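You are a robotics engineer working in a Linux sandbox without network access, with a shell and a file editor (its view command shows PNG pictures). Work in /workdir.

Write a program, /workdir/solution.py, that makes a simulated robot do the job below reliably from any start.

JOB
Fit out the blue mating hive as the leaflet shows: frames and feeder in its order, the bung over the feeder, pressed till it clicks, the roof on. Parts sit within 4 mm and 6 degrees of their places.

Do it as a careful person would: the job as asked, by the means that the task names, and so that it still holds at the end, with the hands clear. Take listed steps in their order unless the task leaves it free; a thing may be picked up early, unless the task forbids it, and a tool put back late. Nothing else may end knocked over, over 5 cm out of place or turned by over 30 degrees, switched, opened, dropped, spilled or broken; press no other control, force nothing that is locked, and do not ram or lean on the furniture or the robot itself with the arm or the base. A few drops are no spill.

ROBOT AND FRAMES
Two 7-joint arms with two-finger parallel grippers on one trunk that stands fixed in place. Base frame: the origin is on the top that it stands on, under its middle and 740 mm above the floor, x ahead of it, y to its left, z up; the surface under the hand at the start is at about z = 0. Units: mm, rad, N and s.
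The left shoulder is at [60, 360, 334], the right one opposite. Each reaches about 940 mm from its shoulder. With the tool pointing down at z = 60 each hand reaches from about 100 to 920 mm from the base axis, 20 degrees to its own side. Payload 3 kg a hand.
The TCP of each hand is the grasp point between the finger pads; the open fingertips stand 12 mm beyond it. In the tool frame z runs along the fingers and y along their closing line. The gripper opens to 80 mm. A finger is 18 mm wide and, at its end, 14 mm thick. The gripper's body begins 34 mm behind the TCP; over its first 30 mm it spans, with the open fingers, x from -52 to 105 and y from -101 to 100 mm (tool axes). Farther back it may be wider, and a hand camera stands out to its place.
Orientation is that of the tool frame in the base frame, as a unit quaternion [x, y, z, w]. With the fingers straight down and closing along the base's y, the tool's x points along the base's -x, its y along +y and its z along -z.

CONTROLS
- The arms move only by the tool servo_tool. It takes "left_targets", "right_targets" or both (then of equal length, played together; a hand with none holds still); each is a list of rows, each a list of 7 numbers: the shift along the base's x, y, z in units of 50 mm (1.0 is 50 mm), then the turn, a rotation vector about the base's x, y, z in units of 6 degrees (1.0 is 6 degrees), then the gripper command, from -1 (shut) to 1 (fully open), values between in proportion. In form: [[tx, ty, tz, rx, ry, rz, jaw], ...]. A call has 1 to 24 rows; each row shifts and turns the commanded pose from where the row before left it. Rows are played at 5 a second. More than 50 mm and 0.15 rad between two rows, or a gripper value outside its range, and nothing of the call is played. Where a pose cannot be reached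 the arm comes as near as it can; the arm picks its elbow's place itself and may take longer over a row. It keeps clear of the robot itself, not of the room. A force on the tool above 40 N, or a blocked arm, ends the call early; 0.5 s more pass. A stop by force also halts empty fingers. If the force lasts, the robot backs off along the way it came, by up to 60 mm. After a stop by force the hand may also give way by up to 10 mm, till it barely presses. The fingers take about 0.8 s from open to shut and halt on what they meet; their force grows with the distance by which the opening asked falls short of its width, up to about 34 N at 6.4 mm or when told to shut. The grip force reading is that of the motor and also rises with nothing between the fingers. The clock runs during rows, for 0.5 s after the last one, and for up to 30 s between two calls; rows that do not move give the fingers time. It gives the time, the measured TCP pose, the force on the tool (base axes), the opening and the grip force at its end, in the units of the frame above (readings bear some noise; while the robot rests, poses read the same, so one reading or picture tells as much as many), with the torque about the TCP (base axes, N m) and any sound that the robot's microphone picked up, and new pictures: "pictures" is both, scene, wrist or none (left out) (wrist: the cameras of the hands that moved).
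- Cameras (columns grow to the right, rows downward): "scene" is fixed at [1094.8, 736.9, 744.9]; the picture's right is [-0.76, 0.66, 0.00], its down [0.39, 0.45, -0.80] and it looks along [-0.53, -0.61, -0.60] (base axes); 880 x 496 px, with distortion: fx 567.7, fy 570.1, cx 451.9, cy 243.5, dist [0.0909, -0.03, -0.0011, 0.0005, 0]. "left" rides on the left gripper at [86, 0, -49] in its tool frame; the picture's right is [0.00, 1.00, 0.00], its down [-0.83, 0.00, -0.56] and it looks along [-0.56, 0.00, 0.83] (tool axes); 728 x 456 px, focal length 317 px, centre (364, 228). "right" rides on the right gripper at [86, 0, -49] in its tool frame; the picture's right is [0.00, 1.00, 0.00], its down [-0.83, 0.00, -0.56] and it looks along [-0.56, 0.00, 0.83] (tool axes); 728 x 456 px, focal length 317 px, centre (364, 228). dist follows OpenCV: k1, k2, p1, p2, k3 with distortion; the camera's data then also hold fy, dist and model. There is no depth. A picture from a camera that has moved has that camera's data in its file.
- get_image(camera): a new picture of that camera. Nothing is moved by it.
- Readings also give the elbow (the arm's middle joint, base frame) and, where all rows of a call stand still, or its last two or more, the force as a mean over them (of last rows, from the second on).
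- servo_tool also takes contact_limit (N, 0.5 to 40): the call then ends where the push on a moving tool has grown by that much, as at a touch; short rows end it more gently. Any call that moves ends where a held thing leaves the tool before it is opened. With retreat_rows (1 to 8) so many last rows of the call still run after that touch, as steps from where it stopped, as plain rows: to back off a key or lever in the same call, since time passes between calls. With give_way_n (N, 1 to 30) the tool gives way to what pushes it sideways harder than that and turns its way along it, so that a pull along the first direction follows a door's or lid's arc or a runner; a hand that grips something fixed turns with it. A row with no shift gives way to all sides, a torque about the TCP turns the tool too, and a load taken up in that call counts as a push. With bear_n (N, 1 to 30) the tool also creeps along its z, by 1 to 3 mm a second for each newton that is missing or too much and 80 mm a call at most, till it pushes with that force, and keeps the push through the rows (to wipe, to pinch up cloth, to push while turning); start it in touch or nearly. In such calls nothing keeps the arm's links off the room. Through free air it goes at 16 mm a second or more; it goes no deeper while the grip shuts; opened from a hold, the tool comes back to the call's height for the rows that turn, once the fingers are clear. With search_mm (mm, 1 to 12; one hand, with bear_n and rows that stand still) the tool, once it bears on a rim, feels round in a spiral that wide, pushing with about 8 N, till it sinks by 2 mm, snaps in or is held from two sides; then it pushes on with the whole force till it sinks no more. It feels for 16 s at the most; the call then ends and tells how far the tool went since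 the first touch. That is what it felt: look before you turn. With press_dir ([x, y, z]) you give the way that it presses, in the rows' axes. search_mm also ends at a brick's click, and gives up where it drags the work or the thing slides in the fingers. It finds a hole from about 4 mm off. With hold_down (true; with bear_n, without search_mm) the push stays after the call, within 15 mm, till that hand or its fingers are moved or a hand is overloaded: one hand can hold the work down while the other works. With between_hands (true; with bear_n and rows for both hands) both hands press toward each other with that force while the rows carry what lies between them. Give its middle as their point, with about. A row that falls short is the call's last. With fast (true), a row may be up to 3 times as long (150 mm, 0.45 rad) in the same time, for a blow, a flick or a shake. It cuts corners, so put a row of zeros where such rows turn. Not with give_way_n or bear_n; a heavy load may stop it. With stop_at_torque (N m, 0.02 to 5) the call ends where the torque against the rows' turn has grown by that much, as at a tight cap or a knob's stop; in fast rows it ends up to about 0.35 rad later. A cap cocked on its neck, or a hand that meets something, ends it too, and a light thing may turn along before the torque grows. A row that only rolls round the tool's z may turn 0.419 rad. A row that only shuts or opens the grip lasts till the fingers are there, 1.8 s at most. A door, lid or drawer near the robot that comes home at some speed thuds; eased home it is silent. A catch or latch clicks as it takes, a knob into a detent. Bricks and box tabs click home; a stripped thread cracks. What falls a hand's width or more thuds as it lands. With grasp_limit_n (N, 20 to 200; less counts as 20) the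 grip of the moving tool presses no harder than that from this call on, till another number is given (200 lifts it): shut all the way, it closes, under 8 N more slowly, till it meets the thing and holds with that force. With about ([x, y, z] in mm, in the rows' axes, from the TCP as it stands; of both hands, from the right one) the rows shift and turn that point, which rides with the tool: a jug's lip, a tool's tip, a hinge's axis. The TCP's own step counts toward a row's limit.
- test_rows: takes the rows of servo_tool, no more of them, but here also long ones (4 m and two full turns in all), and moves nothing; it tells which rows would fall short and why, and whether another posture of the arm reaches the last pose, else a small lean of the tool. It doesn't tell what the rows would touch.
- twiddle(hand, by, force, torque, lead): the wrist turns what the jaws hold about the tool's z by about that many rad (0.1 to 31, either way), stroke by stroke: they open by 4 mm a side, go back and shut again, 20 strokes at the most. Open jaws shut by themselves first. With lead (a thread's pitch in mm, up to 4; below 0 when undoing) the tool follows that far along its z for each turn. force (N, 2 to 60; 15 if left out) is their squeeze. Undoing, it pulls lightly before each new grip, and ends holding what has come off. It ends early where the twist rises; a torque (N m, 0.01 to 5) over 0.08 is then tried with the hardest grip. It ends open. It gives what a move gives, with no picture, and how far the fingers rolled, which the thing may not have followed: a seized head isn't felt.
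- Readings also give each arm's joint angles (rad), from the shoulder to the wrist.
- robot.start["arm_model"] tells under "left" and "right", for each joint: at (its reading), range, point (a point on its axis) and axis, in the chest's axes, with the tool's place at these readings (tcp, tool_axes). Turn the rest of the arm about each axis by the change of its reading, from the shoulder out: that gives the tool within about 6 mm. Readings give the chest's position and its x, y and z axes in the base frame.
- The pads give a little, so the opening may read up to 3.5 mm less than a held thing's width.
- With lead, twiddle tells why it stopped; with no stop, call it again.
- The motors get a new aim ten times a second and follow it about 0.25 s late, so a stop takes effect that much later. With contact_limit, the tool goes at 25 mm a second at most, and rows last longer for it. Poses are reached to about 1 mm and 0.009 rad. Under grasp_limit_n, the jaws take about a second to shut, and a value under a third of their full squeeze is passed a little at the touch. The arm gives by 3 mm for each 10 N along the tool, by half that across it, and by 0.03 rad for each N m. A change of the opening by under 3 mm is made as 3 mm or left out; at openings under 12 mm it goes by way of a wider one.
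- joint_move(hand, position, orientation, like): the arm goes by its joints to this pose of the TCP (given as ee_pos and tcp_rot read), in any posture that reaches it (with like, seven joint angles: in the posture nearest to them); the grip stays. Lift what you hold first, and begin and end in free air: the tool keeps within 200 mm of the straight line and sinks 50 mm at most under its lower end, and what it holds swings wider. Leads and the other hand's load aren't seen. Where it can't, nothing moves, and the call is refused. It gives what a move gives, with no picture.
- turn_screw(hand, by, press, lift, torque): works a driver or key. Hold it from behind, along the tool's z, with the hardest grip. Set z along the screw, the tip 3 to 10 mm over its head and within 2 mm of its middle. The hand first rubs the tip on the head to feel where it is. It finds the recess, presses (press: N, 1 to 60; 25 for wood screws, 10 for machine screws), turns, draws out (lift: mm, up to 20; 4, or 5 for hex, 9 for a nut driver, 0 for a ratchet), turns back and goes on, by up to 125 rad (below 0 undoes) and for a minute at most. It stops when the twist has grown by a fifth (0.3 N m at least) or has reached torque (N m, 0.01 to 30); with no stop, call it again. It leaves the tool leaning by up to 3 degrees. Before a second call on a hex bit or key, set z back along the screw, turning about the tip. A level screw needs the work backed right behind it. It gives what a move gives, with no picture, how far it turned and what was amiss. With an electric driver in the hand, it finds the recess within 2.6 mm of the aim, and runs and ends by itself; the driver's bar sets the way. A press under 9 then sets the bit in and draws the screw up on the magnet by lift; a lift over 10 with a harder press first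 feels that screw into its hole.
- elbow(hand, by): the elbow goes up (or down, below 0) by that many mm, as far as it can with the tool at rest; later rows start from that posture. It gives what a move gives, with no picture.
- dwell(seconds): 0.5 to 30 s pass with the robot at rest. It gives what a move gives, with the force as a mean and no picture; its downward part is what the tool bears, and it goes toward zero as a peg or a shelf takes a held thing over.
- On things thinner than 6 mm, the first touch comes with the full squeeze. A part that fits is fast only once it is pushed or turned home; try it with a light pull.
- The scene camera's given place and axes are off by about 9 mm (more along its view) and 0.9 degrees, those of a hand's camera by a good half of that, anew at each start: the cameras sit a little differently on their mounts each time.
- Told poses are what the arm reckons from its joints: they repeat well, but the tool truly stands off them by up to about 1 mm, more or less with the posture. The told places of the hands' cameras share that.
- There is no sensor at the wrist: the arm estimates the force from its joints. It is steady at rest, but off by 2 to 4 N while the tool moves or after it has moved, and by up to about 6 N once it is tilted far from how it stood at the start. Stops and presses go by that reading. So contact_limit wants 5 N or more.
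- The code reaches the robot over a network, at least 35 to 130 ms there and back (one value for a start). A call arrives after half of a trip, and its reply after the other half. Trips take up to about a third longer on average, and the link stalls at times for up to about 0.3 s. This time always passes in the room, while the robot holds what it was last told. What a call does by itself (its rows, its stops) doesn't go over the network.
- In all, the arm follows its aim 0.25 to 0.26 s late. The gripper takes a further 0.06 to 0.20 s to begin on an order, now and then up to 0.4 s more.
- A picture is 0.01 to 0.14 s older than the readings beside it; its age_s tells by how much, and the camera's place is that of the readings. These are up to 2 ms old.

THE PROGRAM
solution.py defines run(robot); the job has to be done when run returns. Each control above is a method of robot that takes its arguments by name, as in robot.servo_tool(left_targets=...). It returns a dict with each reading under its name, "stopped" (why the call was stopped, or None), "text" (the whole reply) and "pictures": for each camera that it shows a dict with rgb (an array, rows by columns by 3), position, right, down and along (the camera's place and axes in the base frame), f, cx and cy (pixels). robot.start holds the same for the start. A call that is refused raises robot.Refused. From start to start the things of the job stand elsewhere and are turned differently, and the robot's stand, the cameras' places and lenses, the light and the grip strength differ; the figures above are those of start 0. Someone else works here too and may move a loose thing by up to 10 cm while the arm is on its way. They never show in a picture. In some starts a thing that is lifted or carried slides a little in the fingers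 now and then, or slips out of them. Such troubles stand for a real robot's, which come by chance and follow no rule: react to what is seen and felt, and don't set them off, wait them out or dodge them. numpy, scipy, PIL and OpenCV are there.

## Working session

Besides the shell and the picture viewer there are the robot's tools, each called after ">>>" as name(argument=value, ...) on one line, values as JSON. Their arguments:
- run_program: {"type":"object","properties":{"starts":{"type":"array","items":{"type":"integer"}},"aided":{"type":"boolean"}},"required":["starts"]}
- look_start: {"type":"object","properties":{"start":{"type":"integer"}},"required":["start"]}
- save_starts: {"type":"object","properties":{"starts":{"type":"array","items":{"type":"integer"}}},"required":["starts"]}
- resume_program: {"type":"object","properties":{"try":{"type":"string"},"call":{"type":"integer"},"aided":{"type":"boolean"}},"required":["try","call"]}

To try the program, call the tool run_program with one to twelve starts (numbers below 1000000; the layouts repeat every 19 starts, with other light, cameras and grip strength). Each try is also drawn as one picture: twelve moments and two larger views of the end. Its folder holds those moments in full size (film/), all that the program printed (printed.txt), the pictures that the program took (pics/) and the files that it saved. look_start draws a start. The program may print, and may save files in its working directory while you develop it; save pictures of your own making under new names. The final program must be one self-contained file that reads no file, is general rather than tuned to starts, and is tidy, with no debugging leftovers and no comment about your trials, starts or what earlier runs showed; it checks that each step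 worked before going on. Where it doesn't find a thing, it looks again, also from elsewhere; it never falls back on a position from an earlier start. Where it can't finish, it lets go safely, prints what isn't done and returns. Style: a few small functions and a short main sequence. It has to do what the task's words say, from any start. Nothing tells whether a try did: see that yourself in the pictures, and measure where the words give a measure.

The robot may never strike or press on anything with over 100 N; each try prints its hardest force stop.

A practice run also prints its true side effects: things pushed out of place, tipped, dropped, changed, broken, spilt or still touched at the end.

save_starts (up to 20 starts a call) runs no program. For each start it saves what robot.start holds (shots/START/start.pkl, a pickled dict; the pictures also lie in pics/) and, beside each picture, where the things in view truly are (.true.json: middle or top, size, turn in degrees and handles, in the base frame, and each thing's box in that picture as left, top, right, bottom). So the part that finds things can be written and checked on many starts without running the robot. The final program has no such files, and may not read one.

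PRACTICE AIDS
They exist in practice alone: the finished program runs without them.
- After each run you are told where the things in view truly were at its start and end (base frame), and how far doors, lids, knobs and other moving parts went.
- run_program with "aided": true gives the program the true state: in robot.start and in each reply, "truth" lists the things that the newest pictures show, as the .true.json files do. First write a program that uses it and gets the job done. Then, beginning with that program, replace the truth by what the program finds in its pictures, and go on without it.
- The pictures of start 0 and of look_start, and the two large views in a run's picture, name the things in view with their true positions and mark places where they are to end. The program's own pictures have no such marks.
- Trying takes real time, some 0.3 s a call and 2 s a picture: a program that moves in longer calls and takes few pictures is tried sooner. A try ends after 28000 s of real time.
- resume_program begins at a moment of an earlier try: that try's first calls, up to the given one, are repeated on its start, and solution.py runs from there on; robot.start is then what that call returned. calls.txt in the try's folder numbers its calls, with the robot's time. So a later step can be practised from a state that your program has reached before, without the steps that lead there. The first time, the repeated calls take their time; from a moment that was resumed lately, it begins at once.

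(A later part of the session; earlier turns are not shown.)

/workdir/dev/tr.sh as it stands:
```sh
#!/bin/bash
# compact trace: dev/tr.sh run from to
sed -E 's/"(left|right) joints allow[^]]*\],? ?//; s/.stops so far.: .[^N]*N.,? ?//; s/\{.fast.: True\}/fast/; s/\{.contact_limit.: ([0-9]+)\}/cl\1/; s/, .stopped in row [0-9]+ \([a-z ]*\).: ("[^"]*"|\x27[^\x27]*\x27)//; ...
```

>>> run_program(starts=[67,68,69,70,71,72,73,74,75,76,77,78], aided=true)

```text
start 67: the program ran to its end; ended at 441 s after 248 calls; force stops 1, the hardest at 40 N; side effects: none; picture: runs/017_start67/film.png
truly, at the start (base frame, mm): hive body middle [396.0, 236.0, 79.0], turned 88.0 degrees; floor slide middle [613.0, 128.0, 21.0], turned 3.0 degrees; entrance block middle [610.0, 272.0, 20.0], turned 93.0 degrees; yellow wax frame middle [414.0, 518.0, 69.0], turned 91.0 degrees; brown comb frame middle [415.0, 438.0, 69.0], turned 91.0 degrees; brown comb frame middle [412.0, 598.0, 69.0], turned 91.0 degrees; yellow wax frame middle [411.0, 638.0, 69.0], turned 91.0 degrees; yellow wax frame middle [414.0, 478.0, 69.0], turned 91.0 degrees; frame feeder middle [413.0, 558.0, 69.0], turned 91.0 degrees; crown board middle [593.0, 542.0, 24.0], turned 91.0 degrees; queen cage middle [627.0, -17.0, 46.0], turned 17.0 degrees; hive roof middle [594.0, -216.0, 47.0], turned -85.0 degrees; cork bung middle [457.0, -31.0, 32.0], turned 93.0 degrees; right hive board middle [503.0, 540.0, 54.0], turned 91.0 degrees; left hive board middle [503.0, -137.0, 33.0], turned 93.0 degrees; front hive board middle [610.0, 174.0, 5.0], turned 93.0 degrees
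truly, at the end (base frame, mm): hive body middle [393.0, 237.0, 79.0], turned 89.0 degrees; floor slide middle [420.0, 236.0, 31.0], turned 89.0 degrees; entrance block middle [469.0, 306.0, 54.0], turned 89.0 degrees; frame feeder middle [386.0, 327.0, 103.0], turned 89.0 degrees; crown board middle [384.0, 238.0, 164.0], turned 89.0 degrees; queen cage middle [384.0, 202.0, 142.0], turned 89.0 degrees; hive roof middle [384.0, 238.0, 184.0], turned -91.0 degrees; cork bung middle [386.0, 328.0, 162.0], turned 124.0 degrees; right hive board middle [503.0, 540.0, 54.0], turned 91.0 degrees; new carrot seed tin middle [230.0, 930.0, 141.0], turned 106.0 degrees
0@139 1@164 2@191 3@216 4@244 5@272 6@294 7@316 8@343 9@369 10@401 11@435

start 68: the program ran to its end; ended at 459 s after 253 calls; force stops 0; side effects: none; picture: runs/017_start68/film.png
truly, at the start (base frame, mm): hive body middle [404.0, 12.0, 79.0], turned 91.0 degrees; floor slide middle [615.0, -55.0, 21.0], turned 1.0 degrees; entrance block middle [617.0, 89.0, 20.0], turned 91.0 degrees; yellow wax frame middle [391.0, 339.0, 69.0], turned 75.0 degrees; brown comb frame middle [371.0, 262.0, 69.0], turned 75.0 degrees; brown comb frame middle [412.0, 417.0, 69.0], turned 75.0 degrees; yellow wax frame middle [422.0, 455.0, 69.0], turned 75.0 degrees; yellow wax frame middle [381.0, 300.0, 69.0], turned 75.0 degrees; frame feeder middle [402.0, 378.0, 69.0], turned 75.0 degrees; crown board middle [571.0, 313.0, 24.0], turned 75.0 degrees; queen cage middle [644.0, -215.0, 46.0], turned -75.0 degrees; hive roof middle [474.0, -453.0, 49.0], turned -78.0 degrees; cork bung middle [473.0, -242.0, 32.0], turned 91.0 degrees; front hive board middle [614.0, -9.0, 5.0],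 turned 91.0 degrees; right hive board middle [484.0, 336.0, 54.0], turned 75.0 degrees
truly, at the end (base frame, mm): hive body middle [403.0, 12.0, 79.0], turned 92.0 degrees; floor slide middle [430.0, 12.0, 31.0], turned 92.0 degrees; entrance block middle [475.0, 84.0, 54.0], turned 92.0 degrees; yellow wax frame middle [392.0, 66.0, 103.0], turned 92.0 degrees; frame feeder middle [392.0, 101.0, 103.0], turned 92.0 degrees; crown board middle [393.0, 12.0, 164.0], turned 92.0 degrees; queen cage middle [394.0, -24.0, 142.0], turned -88.0 degrees; hive roof middle [394.0, 13.0, 184.0], turned -88.0 degrees; cork bung middle [390.0, 102.0, 162.0], turned 62.0 degrees; new carrot seed tin middle [230.0, 730.0, 141.0], turned 106.0 degrees; stone dish middle [420.0, 750.0, 146.0], turned 166.0 degrees; new spinach seed tin middle [230.0, 782.0, 141.0], turned 88.0 degrees; new squash seed tin middle [230.0, 834.0, 141.0], turned 85.0 degrees
0@147 1@180 2@205 3@229 4@252 5@276 6@304 7@326 8@353 9@382 10@421 11@455

start 69: the program ran to its end; ended at 319 s after 127 calls; force stops 0; side effects: none; picture: runs/017_start69/film.png
truly, at the start (base frame, mm): hive body middle [404.0, 231.0, 79.0], turned 89.0 degrees; floor slide middle [600.0, 156.0, 21.0], turned 0.0 degrees; entrance block middle [605.0, 300.0, 20.0], turned 90.0 degrees; yellow wax frame middle [444.0, 504.0, 69.0], turned 90.0 degrees; brown comb frame middle [444.0, 424.0, 69.0], turned 90.0 degrees; brown comb frame middle [444.0, 584.0, 69.0], turned 90.0 degrees; yellow wax frame middle [444.0, 624.0, 69.0], turned 90.0 degrees; yellow wax frame middle [444.0, 464.0, 69.0], turned 90.0 degrees; frame feeder middle [444.0, 544.0, 69.0], turned 90.0 degrees; crown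 board middle [624.0, 523.0, 24.0], turned 90.0 degrees; queen cage middle [662.0, 17.0, 46.0], turned -134.0 degrees; hive roof middle [567.0, -197.0, 49.0], turned 94.0 degrees; cork bung middle [496.0, -2.0, 32.0], turned 88.0 degrees; left hive board middle [532.0, -111.0, 33.0], turned 88.0 degrees; right hive board middle [534.0, 524.0, 54.0], turned 90.0 degrees; front hive board middle [600.0, 202.0, 5.0], turned 90.0 degrees
truly, at the end (base frame, mm): hive body middle [404.0, 231.0, 79.0], turned 89.0 degrees; floor slide middle [431.0, 231.0, 31.0], turned 89.0 degrees; entrance block middle [638.0, 444.0, 43.0], turned 99.0 degrees; yellow wax frame middle [444.0, 504.0, 69.0], turned 90.0 degrees; brown comb frame middle [444.0, 424.0, 69.0], turned 90.0 degrees; brown comb frame middle [444.0, 584.0, 69.0], turned 90.0 degrees; yellow wax frame middle [444.0, 624.0, 69.0], turned 90.0 degrees; yellow wax frame middle [444.0, 464.0, 69.0], turned 90.0 degrees; frame feeder middle [444.0, 544.0, 69.0], turned 90.0 degrees; crown board middle [624.0, 523.0, 24.0], turned 90.0 degrees; queen cage middle [662.0, 17.0, 46.0], turned -134.0 degrees; hive roof middle [567.0, -197.0, 49.0], turned 94.0 degrees; cork bung middle [496.0, -2.0, 32.0], turned 88.0 degrees
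0@134 Trying again, as the entrance block slipped out.
Trying again, as the entrance block cannot be taken.
Trying again, as the entrance block cannot be taken.
Trying again, as the entrance block cannot be taken.
Trying again, as the entrance block cannot be taken.
Trying again, as the entrance block cannot be taken.
Trying again, as the entrance block cannot be taken.
Trying again, as the entrance block cannot be taken.
Trying again, as the entrance block cannot be taken.
1@311 Stopped, as the entrance block would not go into its place. Not fitted: entrance block, yellow frame, brown frame, brown frame, yellow frame, yellow frame, feeder, crown board, queen cage, bung, roof

start 70: the program ran to its end; ended at 439 s after 251 calls; force stops 0; side effects: none; picture: runs/017_start70/film.png
truly, at the start (base frame, mm): hive body middle [389.0, 241.0, 79.0], turned 89.0 degrees; floor slide middle [588.0, 121.0, 21.0], turned -5.0 degrees; entrance block middle [605.0, 264.0, 20.0], turned 85.0 degrees; yellow wax frame middle [300.0, 613.0, 69.0], turned 70.0 degrees; brown comb frame middle [272.0, 538.0, 69.0], turned 70.0 degrees; brown comb frame middle [328.0, 688.0, 69.0], turned 70.0 degrees; yellow wax frame middle [342.0, 726.0, 69.0], turned 70.0 degrees; yellow wax frame middle [286.0, 576.0, 69.0], turned 70.0 degrees; frame feeder middle [314.0, 651.0, 69.0], turned 70.0 degrees; crown board middle [514.0, 592.0, 24.0], turned -114.0 degrees; queen cage middle [641.0, -28.0, 46.0], turned 16.0 degrees; hive roof middle [546.0, -259.0, 49.0], turned 82.0 degrees; cork bung middle [458.0, -54.0, 32.0], turned 90.0 degrees; right hive board middle [391.0, 601.0, 54.0], turned 70.0 degrees; front hive board middle [591.0, 167.0,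 5.0], turned 85.0 degrees; left hive board middle [498.0, -162.0, 33.0], turned 90.0 degrees
truly, at the end (base frame, mm): hive body middle [387.0, 242.0, 79.0], turned 90.0 degrees; floor slide middle [414.0, 242.0, 31.0], turned 90.0 degrees; entrance block middle [461.0, 312.0, 54.0], turned 90.0 degrees; yellow wax frame middle [378.0, 296.0, 103.0], turned 90.0 degrees; frame feeder middle [378.0, 332.0, 103.0], turned 90.0 degrees; crown board middle [378.0, 241.0, 164.0], turned 90.0 degrees; queen cage middle [378.0, 205.0, 142.0], turned 90.0 degrees; hive roof middle [378.0, 242.0, 184.0], turned 90.0 degrees; cork bung middle [378.0, 331.0, 162.0], turned 70.0 degrees; right hive board middle [392.0, 600.0, 54.0], turned 70.0 degrees; new carrot seed tin middle [230.0, 930.0, 141.0], turned 106.0 degrees
0@134 1@159 2@185 3@207 4@231 5@253 6@275 7@297 Trying again, as the crown board slipped out.
8@344 9@369 10@400 11@434

start 71: the program ran to its end; ended at 435 s after 253 calls; force stops 0; side effects: none; picture: runs/017_start71/film.png
truly, at the start (base frame, mm): hive body middle [395.0, 238.0, 79.0], turned 91.0 degrees; floor slide middle [610.0, 171.0, 21.0], turned 7.0 degrees; entrance block middle [598.0, 314.0, 20.0], turned 97.0 degrees; yellow wax frame middle [401.0, 521.0, 69.0], turned 100.0 degrees; brown comb frame middle [415.0, 442.0, 69.0], turned 100.0 degrees; brown comb frame middle [388.0, 600.0, 69.0], turned 100.0 degrees; yellow wax frame middle [381.0, 639.0, 69.0], turned 100.0 degrees; yellow wax frame middle [408.0, 482.0, 69.0], turned 100.0 degrees; frame feeder middle [394.0, 560.0, 69.0], turned 100.0 degrees; crown board middle [575.0, 571.0, 24.0], turned 100.0 degrees; queen cage middle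 [643.0, 21.0, 46.0], turned 85.0 degrees; hive roof middle [507.0, -225.0, 49.0], turned -109.0 degrees; cork bung middle [480.0, 11.0, 32.0], turned 88.0 degrees; left hive board middle [517.0, -98.0, 33.0], turned 88.0 degrees; hive leaflet middle [219.0, -86.0, 133.0], turned 91.0 degrees; right hive board middle [486.0, 556.0, 54.0], turned 100.0 degrees
truly, at the end (base frame, mm): hive body middle [394.0, 238.0, 79.0], turned 92.0 degrees; floor slide middle [421.0, 238.0, 31.0], turned 92.0 degrees; entrance block middle [466.0, 310.0, 54.0], turned 92.0 degrees; hive roof middle [385.0, 238.0, 184.0], turned -88.0 degrees; right hive board middle [486.0, 556.0, 54.0], turned 100.0 degrees; new carrot seed tin middle [230.0, 930.0, 141.0], turned 106.0 degrees
Trying again, as the entrance block slipped out.
0@142 1@182 2@209 3@231 4@254 5@276 6@297 7@324 8@348 9@374 10@402 11@432

start 72: the program ran to its end; ended at 501 s after 288 calls; force stops 0; side effects: none; picture: runs/017_start72/film.png
truly, at the start (base frame, mm): hive body middle [320.0, 279.0, 79.0], turned -18.0 degrees; floor slide middle [588.0, 172.0, 21.0], turned -1.0 degrees; entrance block middle [675.0, 328.0, 19.0], turned 7.0 degrees; yellow wax frame middle [387.0, 541.0, 69.0], turned 94.0 degrees; brown comb frame middle [393.0, 462.0, 69.0], turned 94.0 degrees; brown comb frame middle [381.0, 621.0, 69.0], turned 94.0 degrees; yellow wax frame middle [378.0, 661.0, 69.0], turned 94.0 degrees; yellow wax frame middle [390.0, 502.0, 69.0], turned 94.0 degrees; frame feeder middle [384.0, 581.0, 69.0], turned 94.0 degrees; crown board middle [544.0, 636.0, 24.0], turned 94.0 degrees; queen cage middle [651.0, -33.0, 46.0], turned 175.0 degrees; hive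 roof middle [525.0, -257.0, 49.0], turned -61.0 degrees; cork bung middle [499.0, -45.0, 32.0], turned 87.0 degrees; front hive board middle [588.0, 218.0, 5.0], turned 89.0 degrees; right hive board middle [475.0, 568.0, 54.0], turned 94.0 degrees; left hive board middle [533.0, -155.0, 33.0], turned 87.0 degrees
truly, at the end (base frame, mm): hive body middle [383.0, 252.0, 79.0], turned 90.0 degrees; floor slide middle [410.0, 253.0, 31.0], turned 90.0 degrees; entrance block middle [457.0, 323.0, 54.0], turned 90.0 degrees; frame feeder middle [374.0, 342.0, 103.0], turned 90.0 degrees; crown board middle [374.0, 252.0, 164.0], turned 90.0 degrees; queen cage middle [374.0, 216.0, 142.0], turned 90.0 degrees; hive roof middle [374.0, 253.0, 184.0], turned -90.0 degrees; cork bung middle [373.0, 342.0, 162.0], turned 59.0 degrees; right hive board middle [476.0, 568.0, 54.0], turned 94.0 degrees; new carrot seed tin middle [230.0, 930.0, 141.0], turned 106.0 degrees
Trying again, as the floor slide slipped out.
0@225 1@249 2@275 3@297 4@318 5@339 6@361 7@382 8@407 9@431 10@463 11@496

start 73: the program ran to its end; ended at 461 s after 254 calls; force stops 1, the hardest at 40 N; side effects: none; picture: runs/017_start73/film.png
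truly, at the start (base frame, mm): hive body middle [397.0, -12.0, 79.0], turned 93.0 degrees; floor slide middle [593.0, -41.0, 21.0], turned -4.0 degrees; entrance block middle [609.0, 102.0, 20.0], turned 86.0 degrees; yellow wax frame middle [393.0, 323.0, 69.0], turned 97.0 degrees; brown comb frame middle [403.0, 243.0, 69.0], turned 97.0 degrees; brown comb frame middle [382.0, 402.0, 69.0], turned 97.0 degrees; yellow wax frame middle [377.0, 442.0, 69.0], turned 97.0 degrees; yellow wax frame middle [398.0, 283.0, 69.0], turned 97.0 degrees; frame feeder middle [387.0, 362.0, 69.0], turned 97.0 degrees; crown board middle [591.0, 372.0, 24.0], turned 89.0 degrees; queen cage middle [583.0, -245.0, 50.0], turned 84.0 degrees; hive roof middle [518.0, -391.0, 49.0], turned 174.0 degrees; cork bung middle [493.0, -235.0, 32.0], turned 84.0 degrees; front hive board middle [596.0, 5.0, 5.0], turned 86.0 degrees; right hive board middle [479.0, 354.0, 54.0], turned 97.0 degrees
truly, at the end (base frame, mm): hive body middle [396.0, -13.0, 79.0], turned 93.0 degrees; floor slide middle [423.0, -12.0, 31.0], turned 93.0 degrees; entrance block middle [466.0, 61.0, 54.0], turned 93.0 degrees; yellow wax frame middle [384.0, 40.0, 103.0], turned 93.0 degrees; frame feeder middle [381.0, 76.0, 103.0], turned 93.0 degrees; crown board middle [387.0, -13.0, 164.0], turned 94.0 degrees; hive roof middle [387.0, -13.0, 184.0], turned -87.0 degrees; cork bung middle [381.0, 76.0, 162.0], turned 58.0 degrees; new carrot seed tin middle [230.0, 730.0, 141.0], turned 106.0 degrees; stone dish middle [420.0, 750.0, 146.0], turned 166.0 degrees; new spinach seed tin middle [230.0, 782.0, 141.0], turned 88.0 degrees; new squash seed tin middle [230.0, 834.0, 141.0], turned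 85.0 degrees; hive leaflet middle [230.0, -341.0, 133.0], turned 93.0 degrees
0@167 1@198 2@220 3@242 4@266 5@288 6@312 7@334 8@361 9@390 10@425 11@457

start 74: the program ran to its end; ended at 456 s after 248 calls; force stops 0; side effects: none; picture: runs/017_start74/film.png
truly, at the start (base frame, mm): hive body middle [393.0, -21.0, 79.0], turned 93.0 degrees; floor slide middle [614.0, -56.0, 21.0], turned 2.0 degrees; entrance block middle [614.0, 88.0, 20.0], turned 92.0 degrees; yellow wax frame middle [399.0, 355.0, 69.0], turned 84.0 degrees; brown comb frame middle [391.0, 276.0, 69.0], turned 84.0 degrees; brown comb frame middle [407.0, 435.0, 69.0], turned 84.0 degrees; yellow wax frame middle [411.0, 475.0, 69.0], turned 84.0 degrees; yellow wax frame middle [395.0, 316.0, 69.0], turned 84.0 degrees; frame feeder middle [403.0, 395.0, 69.0], turned 84.0 degrees; crown board middle [603.0, 400.0, 24.0], turned 78.0 degrees; queen cage middle [641.0, -244.0, 46.0], turned -159.0 degrees; hive roof middle [521.0, -411.0, 49.0], turned -179.0 degrees; cork bung middle [477.0, -261.0, 32.0], turned 91.0 degrees; stone dish middle [420.0, 750.0, 146.0], turned 166.0 degrees; right hive board middle [490.0, 366.0, 54.0], turned 84.0 degrees; front hive board middle [612.0, -10.0, 5.0], turned 92.0 degrees
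truly, at the end (base frame, mm): hive body middle [392.0, -21.0, 79.0], turned 94.0 degrees; floor slide middle [419.0, -19.0, 31.0], turned 94.0 degrees; entrance block middle [462.0, 53.0, 54.0], turned 94.0 degrees; yellow wax frame middle [380.0, 32.0, 103.0], turned 94.0 degrees; frame feeder middle [377.0, 68.0, 103.0], turned 93.0 degrees; crown board middle [382.0, -22.0, 164.0], turned 94.0 degrees; queen cage middle [384.0, -58.0, 142.0], turned -86.0 degrees; hive roof middle [383.0, -21.0, 184.0], turned -86.0 degrees; cork bung middle [377.0, 68.0, 162.0], turned 66.0 degrees; new carrot seed tin middle [230.0, 730.0, 141.0], turned 106.0 degrees; stone dish middle [420.0, 750.0, 146.0], turned 166.0 degrees; new spinach seed tin middle [230.0, 782.0, 141.0], turned 88.0 degrees; new squash seed tin middle [230.0, 834.0, 141.0], turned 85.0 degrees; hive leaflet middle [229.0, -351.0, 133.0], turned 93.0 degrees
0@148 1@181 2@206 3@230 4@254 5@278 6@302 7@324 8@352 9@381 10@419 11@452

start 75: the program ran to its end; ended at 503 s after 280 calls; force stops 0; side effects: none; picture: runs/017_start75/film.png
truly, at the start (base frame, mm): hive body middle [331.0, 277.0, 79.0], turned 169.0 degrees; floor slide middle [616.0, 138.0, 21.0], turned -83.0 degrees; entrance block middle [556.0, 280.0, 20.0], turned -107.0 degrees; yellow wax frame middle [413.0, 535.0, 69.0], turned 101.0 degrees; brown comb frame middle [429.0, 457.0, 69.0], turned 101.0 degrees; brown comb frame middle [397.0, 613.0, 69.0], turned 101.0 degrees; yellow wax frame middle [389.0, 653.0, 69.0], turned 101.0 degrees; yellow wax frame middle [421.0, 496.0, 69.0], turned 101.0 degrees; frame feeder middle [405.0, 574.0, 69.0], turned 101.0 degrees; crown board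 middle [585.0, 590.0, 24.0], turned 101.0 degrees; queen cage middle [549.0, -36.0, 50.0], turned 92.0 degrees; hive roof middle [564.0, -202.0, 49.0], turned 176.0 degrees; cork bung middle [460.0, -40.0, 32.0], turned 92.0 degrees; right hive board middle [497.0, 572.0, 54.0], turned 101.0 degrees; front hive board middle [593.0, 179.0, 5.0], turned 91.0 degrees; left hive board middle [504.0, -146.0, 33.0], turned 92.0 degrees
truly, at the end (base frame, mm): hive body middle [398.0, 276.0, 79.0], turned 90.0 degrees; floor slide middle [425.0, 275.0, 31.0], turned 90.0 degrees; entrance block middle [472.0, 346.0, 54.0], turned 90.0 degrees; hive roof middle [389.0, 275.0, 184.0], turned 90.0 degrees; right hive board middle [497.0, 572.0, 54.0], turned 101.0 degrees; new carrot seed tin middle [230.0, 930.0, 141.0], turned 106.0 degrees
0@213 1@237 Trying again, as the yellow frame slipped out.
2@279 3@302 4@324 5@345 6@366 7@388 8@413 9@438 10@472 11@500

start 76: the program ran to its end; ended at 447 s after 252 calls; force stops 0; side effects: none; picture: runs/017_start76/film.png
truly, at the start (base frame, mm): hive body middle [410.0, -4.0, 79.0], turned 90.0 degrees; floor slide middle [612.0, -42.0, 21.0], turned -97.0 degrees; entrance block middle [620.0, 115.0, 20.0], turned 1.0 degrees; yellow wax frame middle [430.0, 295.0, 69.0], turned 98.0 degrees; brown comb frame middle [441.0, 215.0, 69.0], turned 98.0 degrees; brown comb frame middle [420.0, 374.0, 69.0], turned 98.0 degrees; yellow wax frame middle [414.0, 413.0, 69.0], turned 98.0 degrees; yellow wax frame middle [436.0, 255.0, 69.0], turned 98.0 degrees; frame feeder middle [425.0, 334.0, 69.0], turned 98.0 degrees; crown board middle [601.0, 441.0, 24.0], turned 90.0 degrees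; queen cage middle [628.0, -197.0, 46.0], turned -175.0 degrees; hive roof middle [536.0, -437.0, 49.0], turned -76.0 degrees; cork bung middle [489.0, -190.0, 32.0], turned 90.0 degrees; front hive board middle [600.0, 2.0, 5.0], turned 90.0 degrees; right hive board middle [517.0, 327.0, 54.0], turned 98.0 degrees; left hive board middle [529.0, -298.0, 33.0], turned 90.0 degrees
truly, at the end (base frame, mm): hive body middle [409.0, -4.0, 79.0], turned 91.0 degrees; floor slide middle [436.0, -4.0, 31.0], turned 91.0 degrees; entrance block middle [482.0, 68.0, 54.0], turned 91.0 degrees; frame feeder middle [399.0, 86.0, 103.0], turned 91.0 degrees; crown board middle [399.0, -3.0, 164.0], turned 91.0 degrees; queen cage middle [400.0, -40.0, 142.0], turned -89.0 degrees; hive roof middle [400.0, -3.0, 184.0], turned -89.0 degrees; cork bung middle [397.0, 87.0, 162.0], turned 123.0 degrees; new carrot seed tin middle [230.0, 730.0, 141.0], turned 106.0 degrees; stone dish middle [420.0, 750.0, 146.0], turned 166.0 degrees; new spinach seed tin middle [230.0, 782.0, 141.0], turned 88.0 degrees; new squash seed tin middle [230.0, 834.0, 141.0], turned 85.0 degrees
0@113 1@147 2@175 3@221 4@245 5@267 6@296 7@319 8@346 9@375 10@408 11@442

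start 77: the program ran to its end; ended at 413 s after 242 calls; force stops 0; side effects: none; picture: runs/017_start77/film.png
truly, at the start (base frame, mm): hive body middle [392.0, 190.0, 79.0], turned 92.0 degrees; floor slide middle [591.0, 166.0, 21.0], turned -6.0 degrees; entrance block middle [610.0, 309.0, 20.0], turned 84.0 degrees; yellow wax frame middle [389.0, 513.0, 69.0], turned 87.0 degrees; brown comb frame middle [385.0, 434.0, 69.0], turned 87.0 degrees; brown comb frame middle [393.0, 593.0, 69.0], turned 87.0 degrees; yellow wax frame middle [395.0, 633.0, 69.0], turned 87.0 degrees; yellow wax frame middle [387.0, 474.0, 69.0], turned 87.0 degrees; frame feeder middle [391.0, 553.0, 69.0], turned 87.0 degrees; crown board middle [570.0, 525.0, 24.0], turned 87.0 degrees; queen cage middle [632.0, -1.0, 46.0], turned -128.0 degrees; hive roof middle [571.0, -252.0, 49.0], turned 139.0 degrees; cork bung middle [473.0, -29.0, 32.0], turned 96.0 degrees; front hive board middle [595.0, 212.0, 5.0], turned 84.0 degrees; right hive board middle [480.0, 529.0, 54.0], turned 87.0 degrees; left hive board middle [524.0, -132.0, 33.0], turned 96.0 degrees
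truly, at the end (base frame, mm): hive body middle [390.0, 190.0, 79.0], turned 92.0 degrees; floor slide middle [417.0, 191.0, 31.0], turned 92.0 degrees; entrance block middle [462.0, 263.0, 54.0], turned 92.0 degrees; yellow wax frame middle [380.0, 243.0, 103.0], turned 92.0 degrees; frame feeder middle [377.0, 280.0, 103.0], turned 93.0 degrees; crown board middle [381.0, 190.0, 164.0], turned 93.0 degrees; queen cage middle [383.0, 154.0, 142.0], turned -87.0 degrees; hive roof middle [382.0, 190.0, 184.0], turned 93.0 degrees; cork bung middle [377.0, 280.0, 162.0], turned 68.0 degrees; right hive board middle [480.0, 529.0, 54.0], turned 87.0 degrees; new carrot seed tin middle [230.0, 930.0, 141.0], turned 106.0 degrees
0@133 1@158 2@183 3@208 4@229 5@251 6@274 7@296 8@322 9@345 10@374 11@408

start 78: the program ran to its end; ended at 519 s after 275 calls; force stops 0; side effects: none; picture: runs/017_start78/film.png
truly, at the start (base frame, mm): hive body middle [416.0, -93.0, 79.0], turned 90.0 degrees; floor slide middle [612.0, -145.0, 21.0], turned 2.0 degrees; entrance block middle [612.0, -1.0, 20.0], turned 92.0 degrees; yellow wax frame middle [394.0, 207.0, 69.0], turned 92.0 degrees; brown comb frame middle [397.0, 127.0, 69.0], turned 92.0 degrees; brown comb frame middle [392.0, 287.0, 69.0], turned 92.0 degrees; yellow wax frame middle [391.0, 327.0, 69.0], turned 92.0 degrees; yellow wax frame middle [395.0, 167.0, 69.0], turned 92.0 degrees; frame feeder middle [393.0, 247.0, 69.0], turned 92.0 degrees; crown board middle [602.0, 291.0, 24.0], turned 98.0 degrees; queen cage middle [649.0, -331.0, 46.0], turned 85.0 degrees; hive roof middle [494.0, -543.0, 49.0], turned 94.0 degrees; cork bung middle [486.0, -342.0, 32.0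], turned 96.0 degrees; front hive board middle [611.0, -99.0, 5.0], turned 92.0 degrees; right hive board middle [484.0, 230.0, 54.0], turned 92.0 degrees; left hive board middle [536.0, -445.0, 33.0], turned 96.0 degrees
truly, at the end (base frame, mm): hive body middle [415.0, -93.0, 79.0], turned 91.0 degrees; floor slide middle [442.0, -93.0, 31.0], turned 91.0 degrees; entrance block middle [488.0, -22.0, 54.0], turned 91.0 degrees; brown comb frame middle [406.0, -147.0, 103.0], turned 91.0 degrees; frame feeder middle [404.0, -3.0, 103.0], turned 91.0 degrees; crown board middle [405.0, -92.0, 164.0], turned 91.0 degrees; hive roof middle [405.0, -92.0, 184.0], turned 91.0 degrees; new carrot seed tin middle [230.0, 630.0, 141.0], turned 106.0 degrees; stone dish middle [420.0, 650.0, 146.0], turned 166.0 degrees; new spinach seed tin middle [230.0, 682.0, 141.0], turned 88.0 degrees; new squash seed tin middle [230.0, 734.0, 141.0], turned 85.0 degrees; hive leaflet middle [235.0, -414.0, 133.0], turned 91.0 degrees
Trying again, as the fingers missed the entrance block.
0@190 1@223 2@246 3@269 4@293 5@318 6@340 Trying again, as the feeder slipped out.
7@397 8@424 9@455 10@486 11@515
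```

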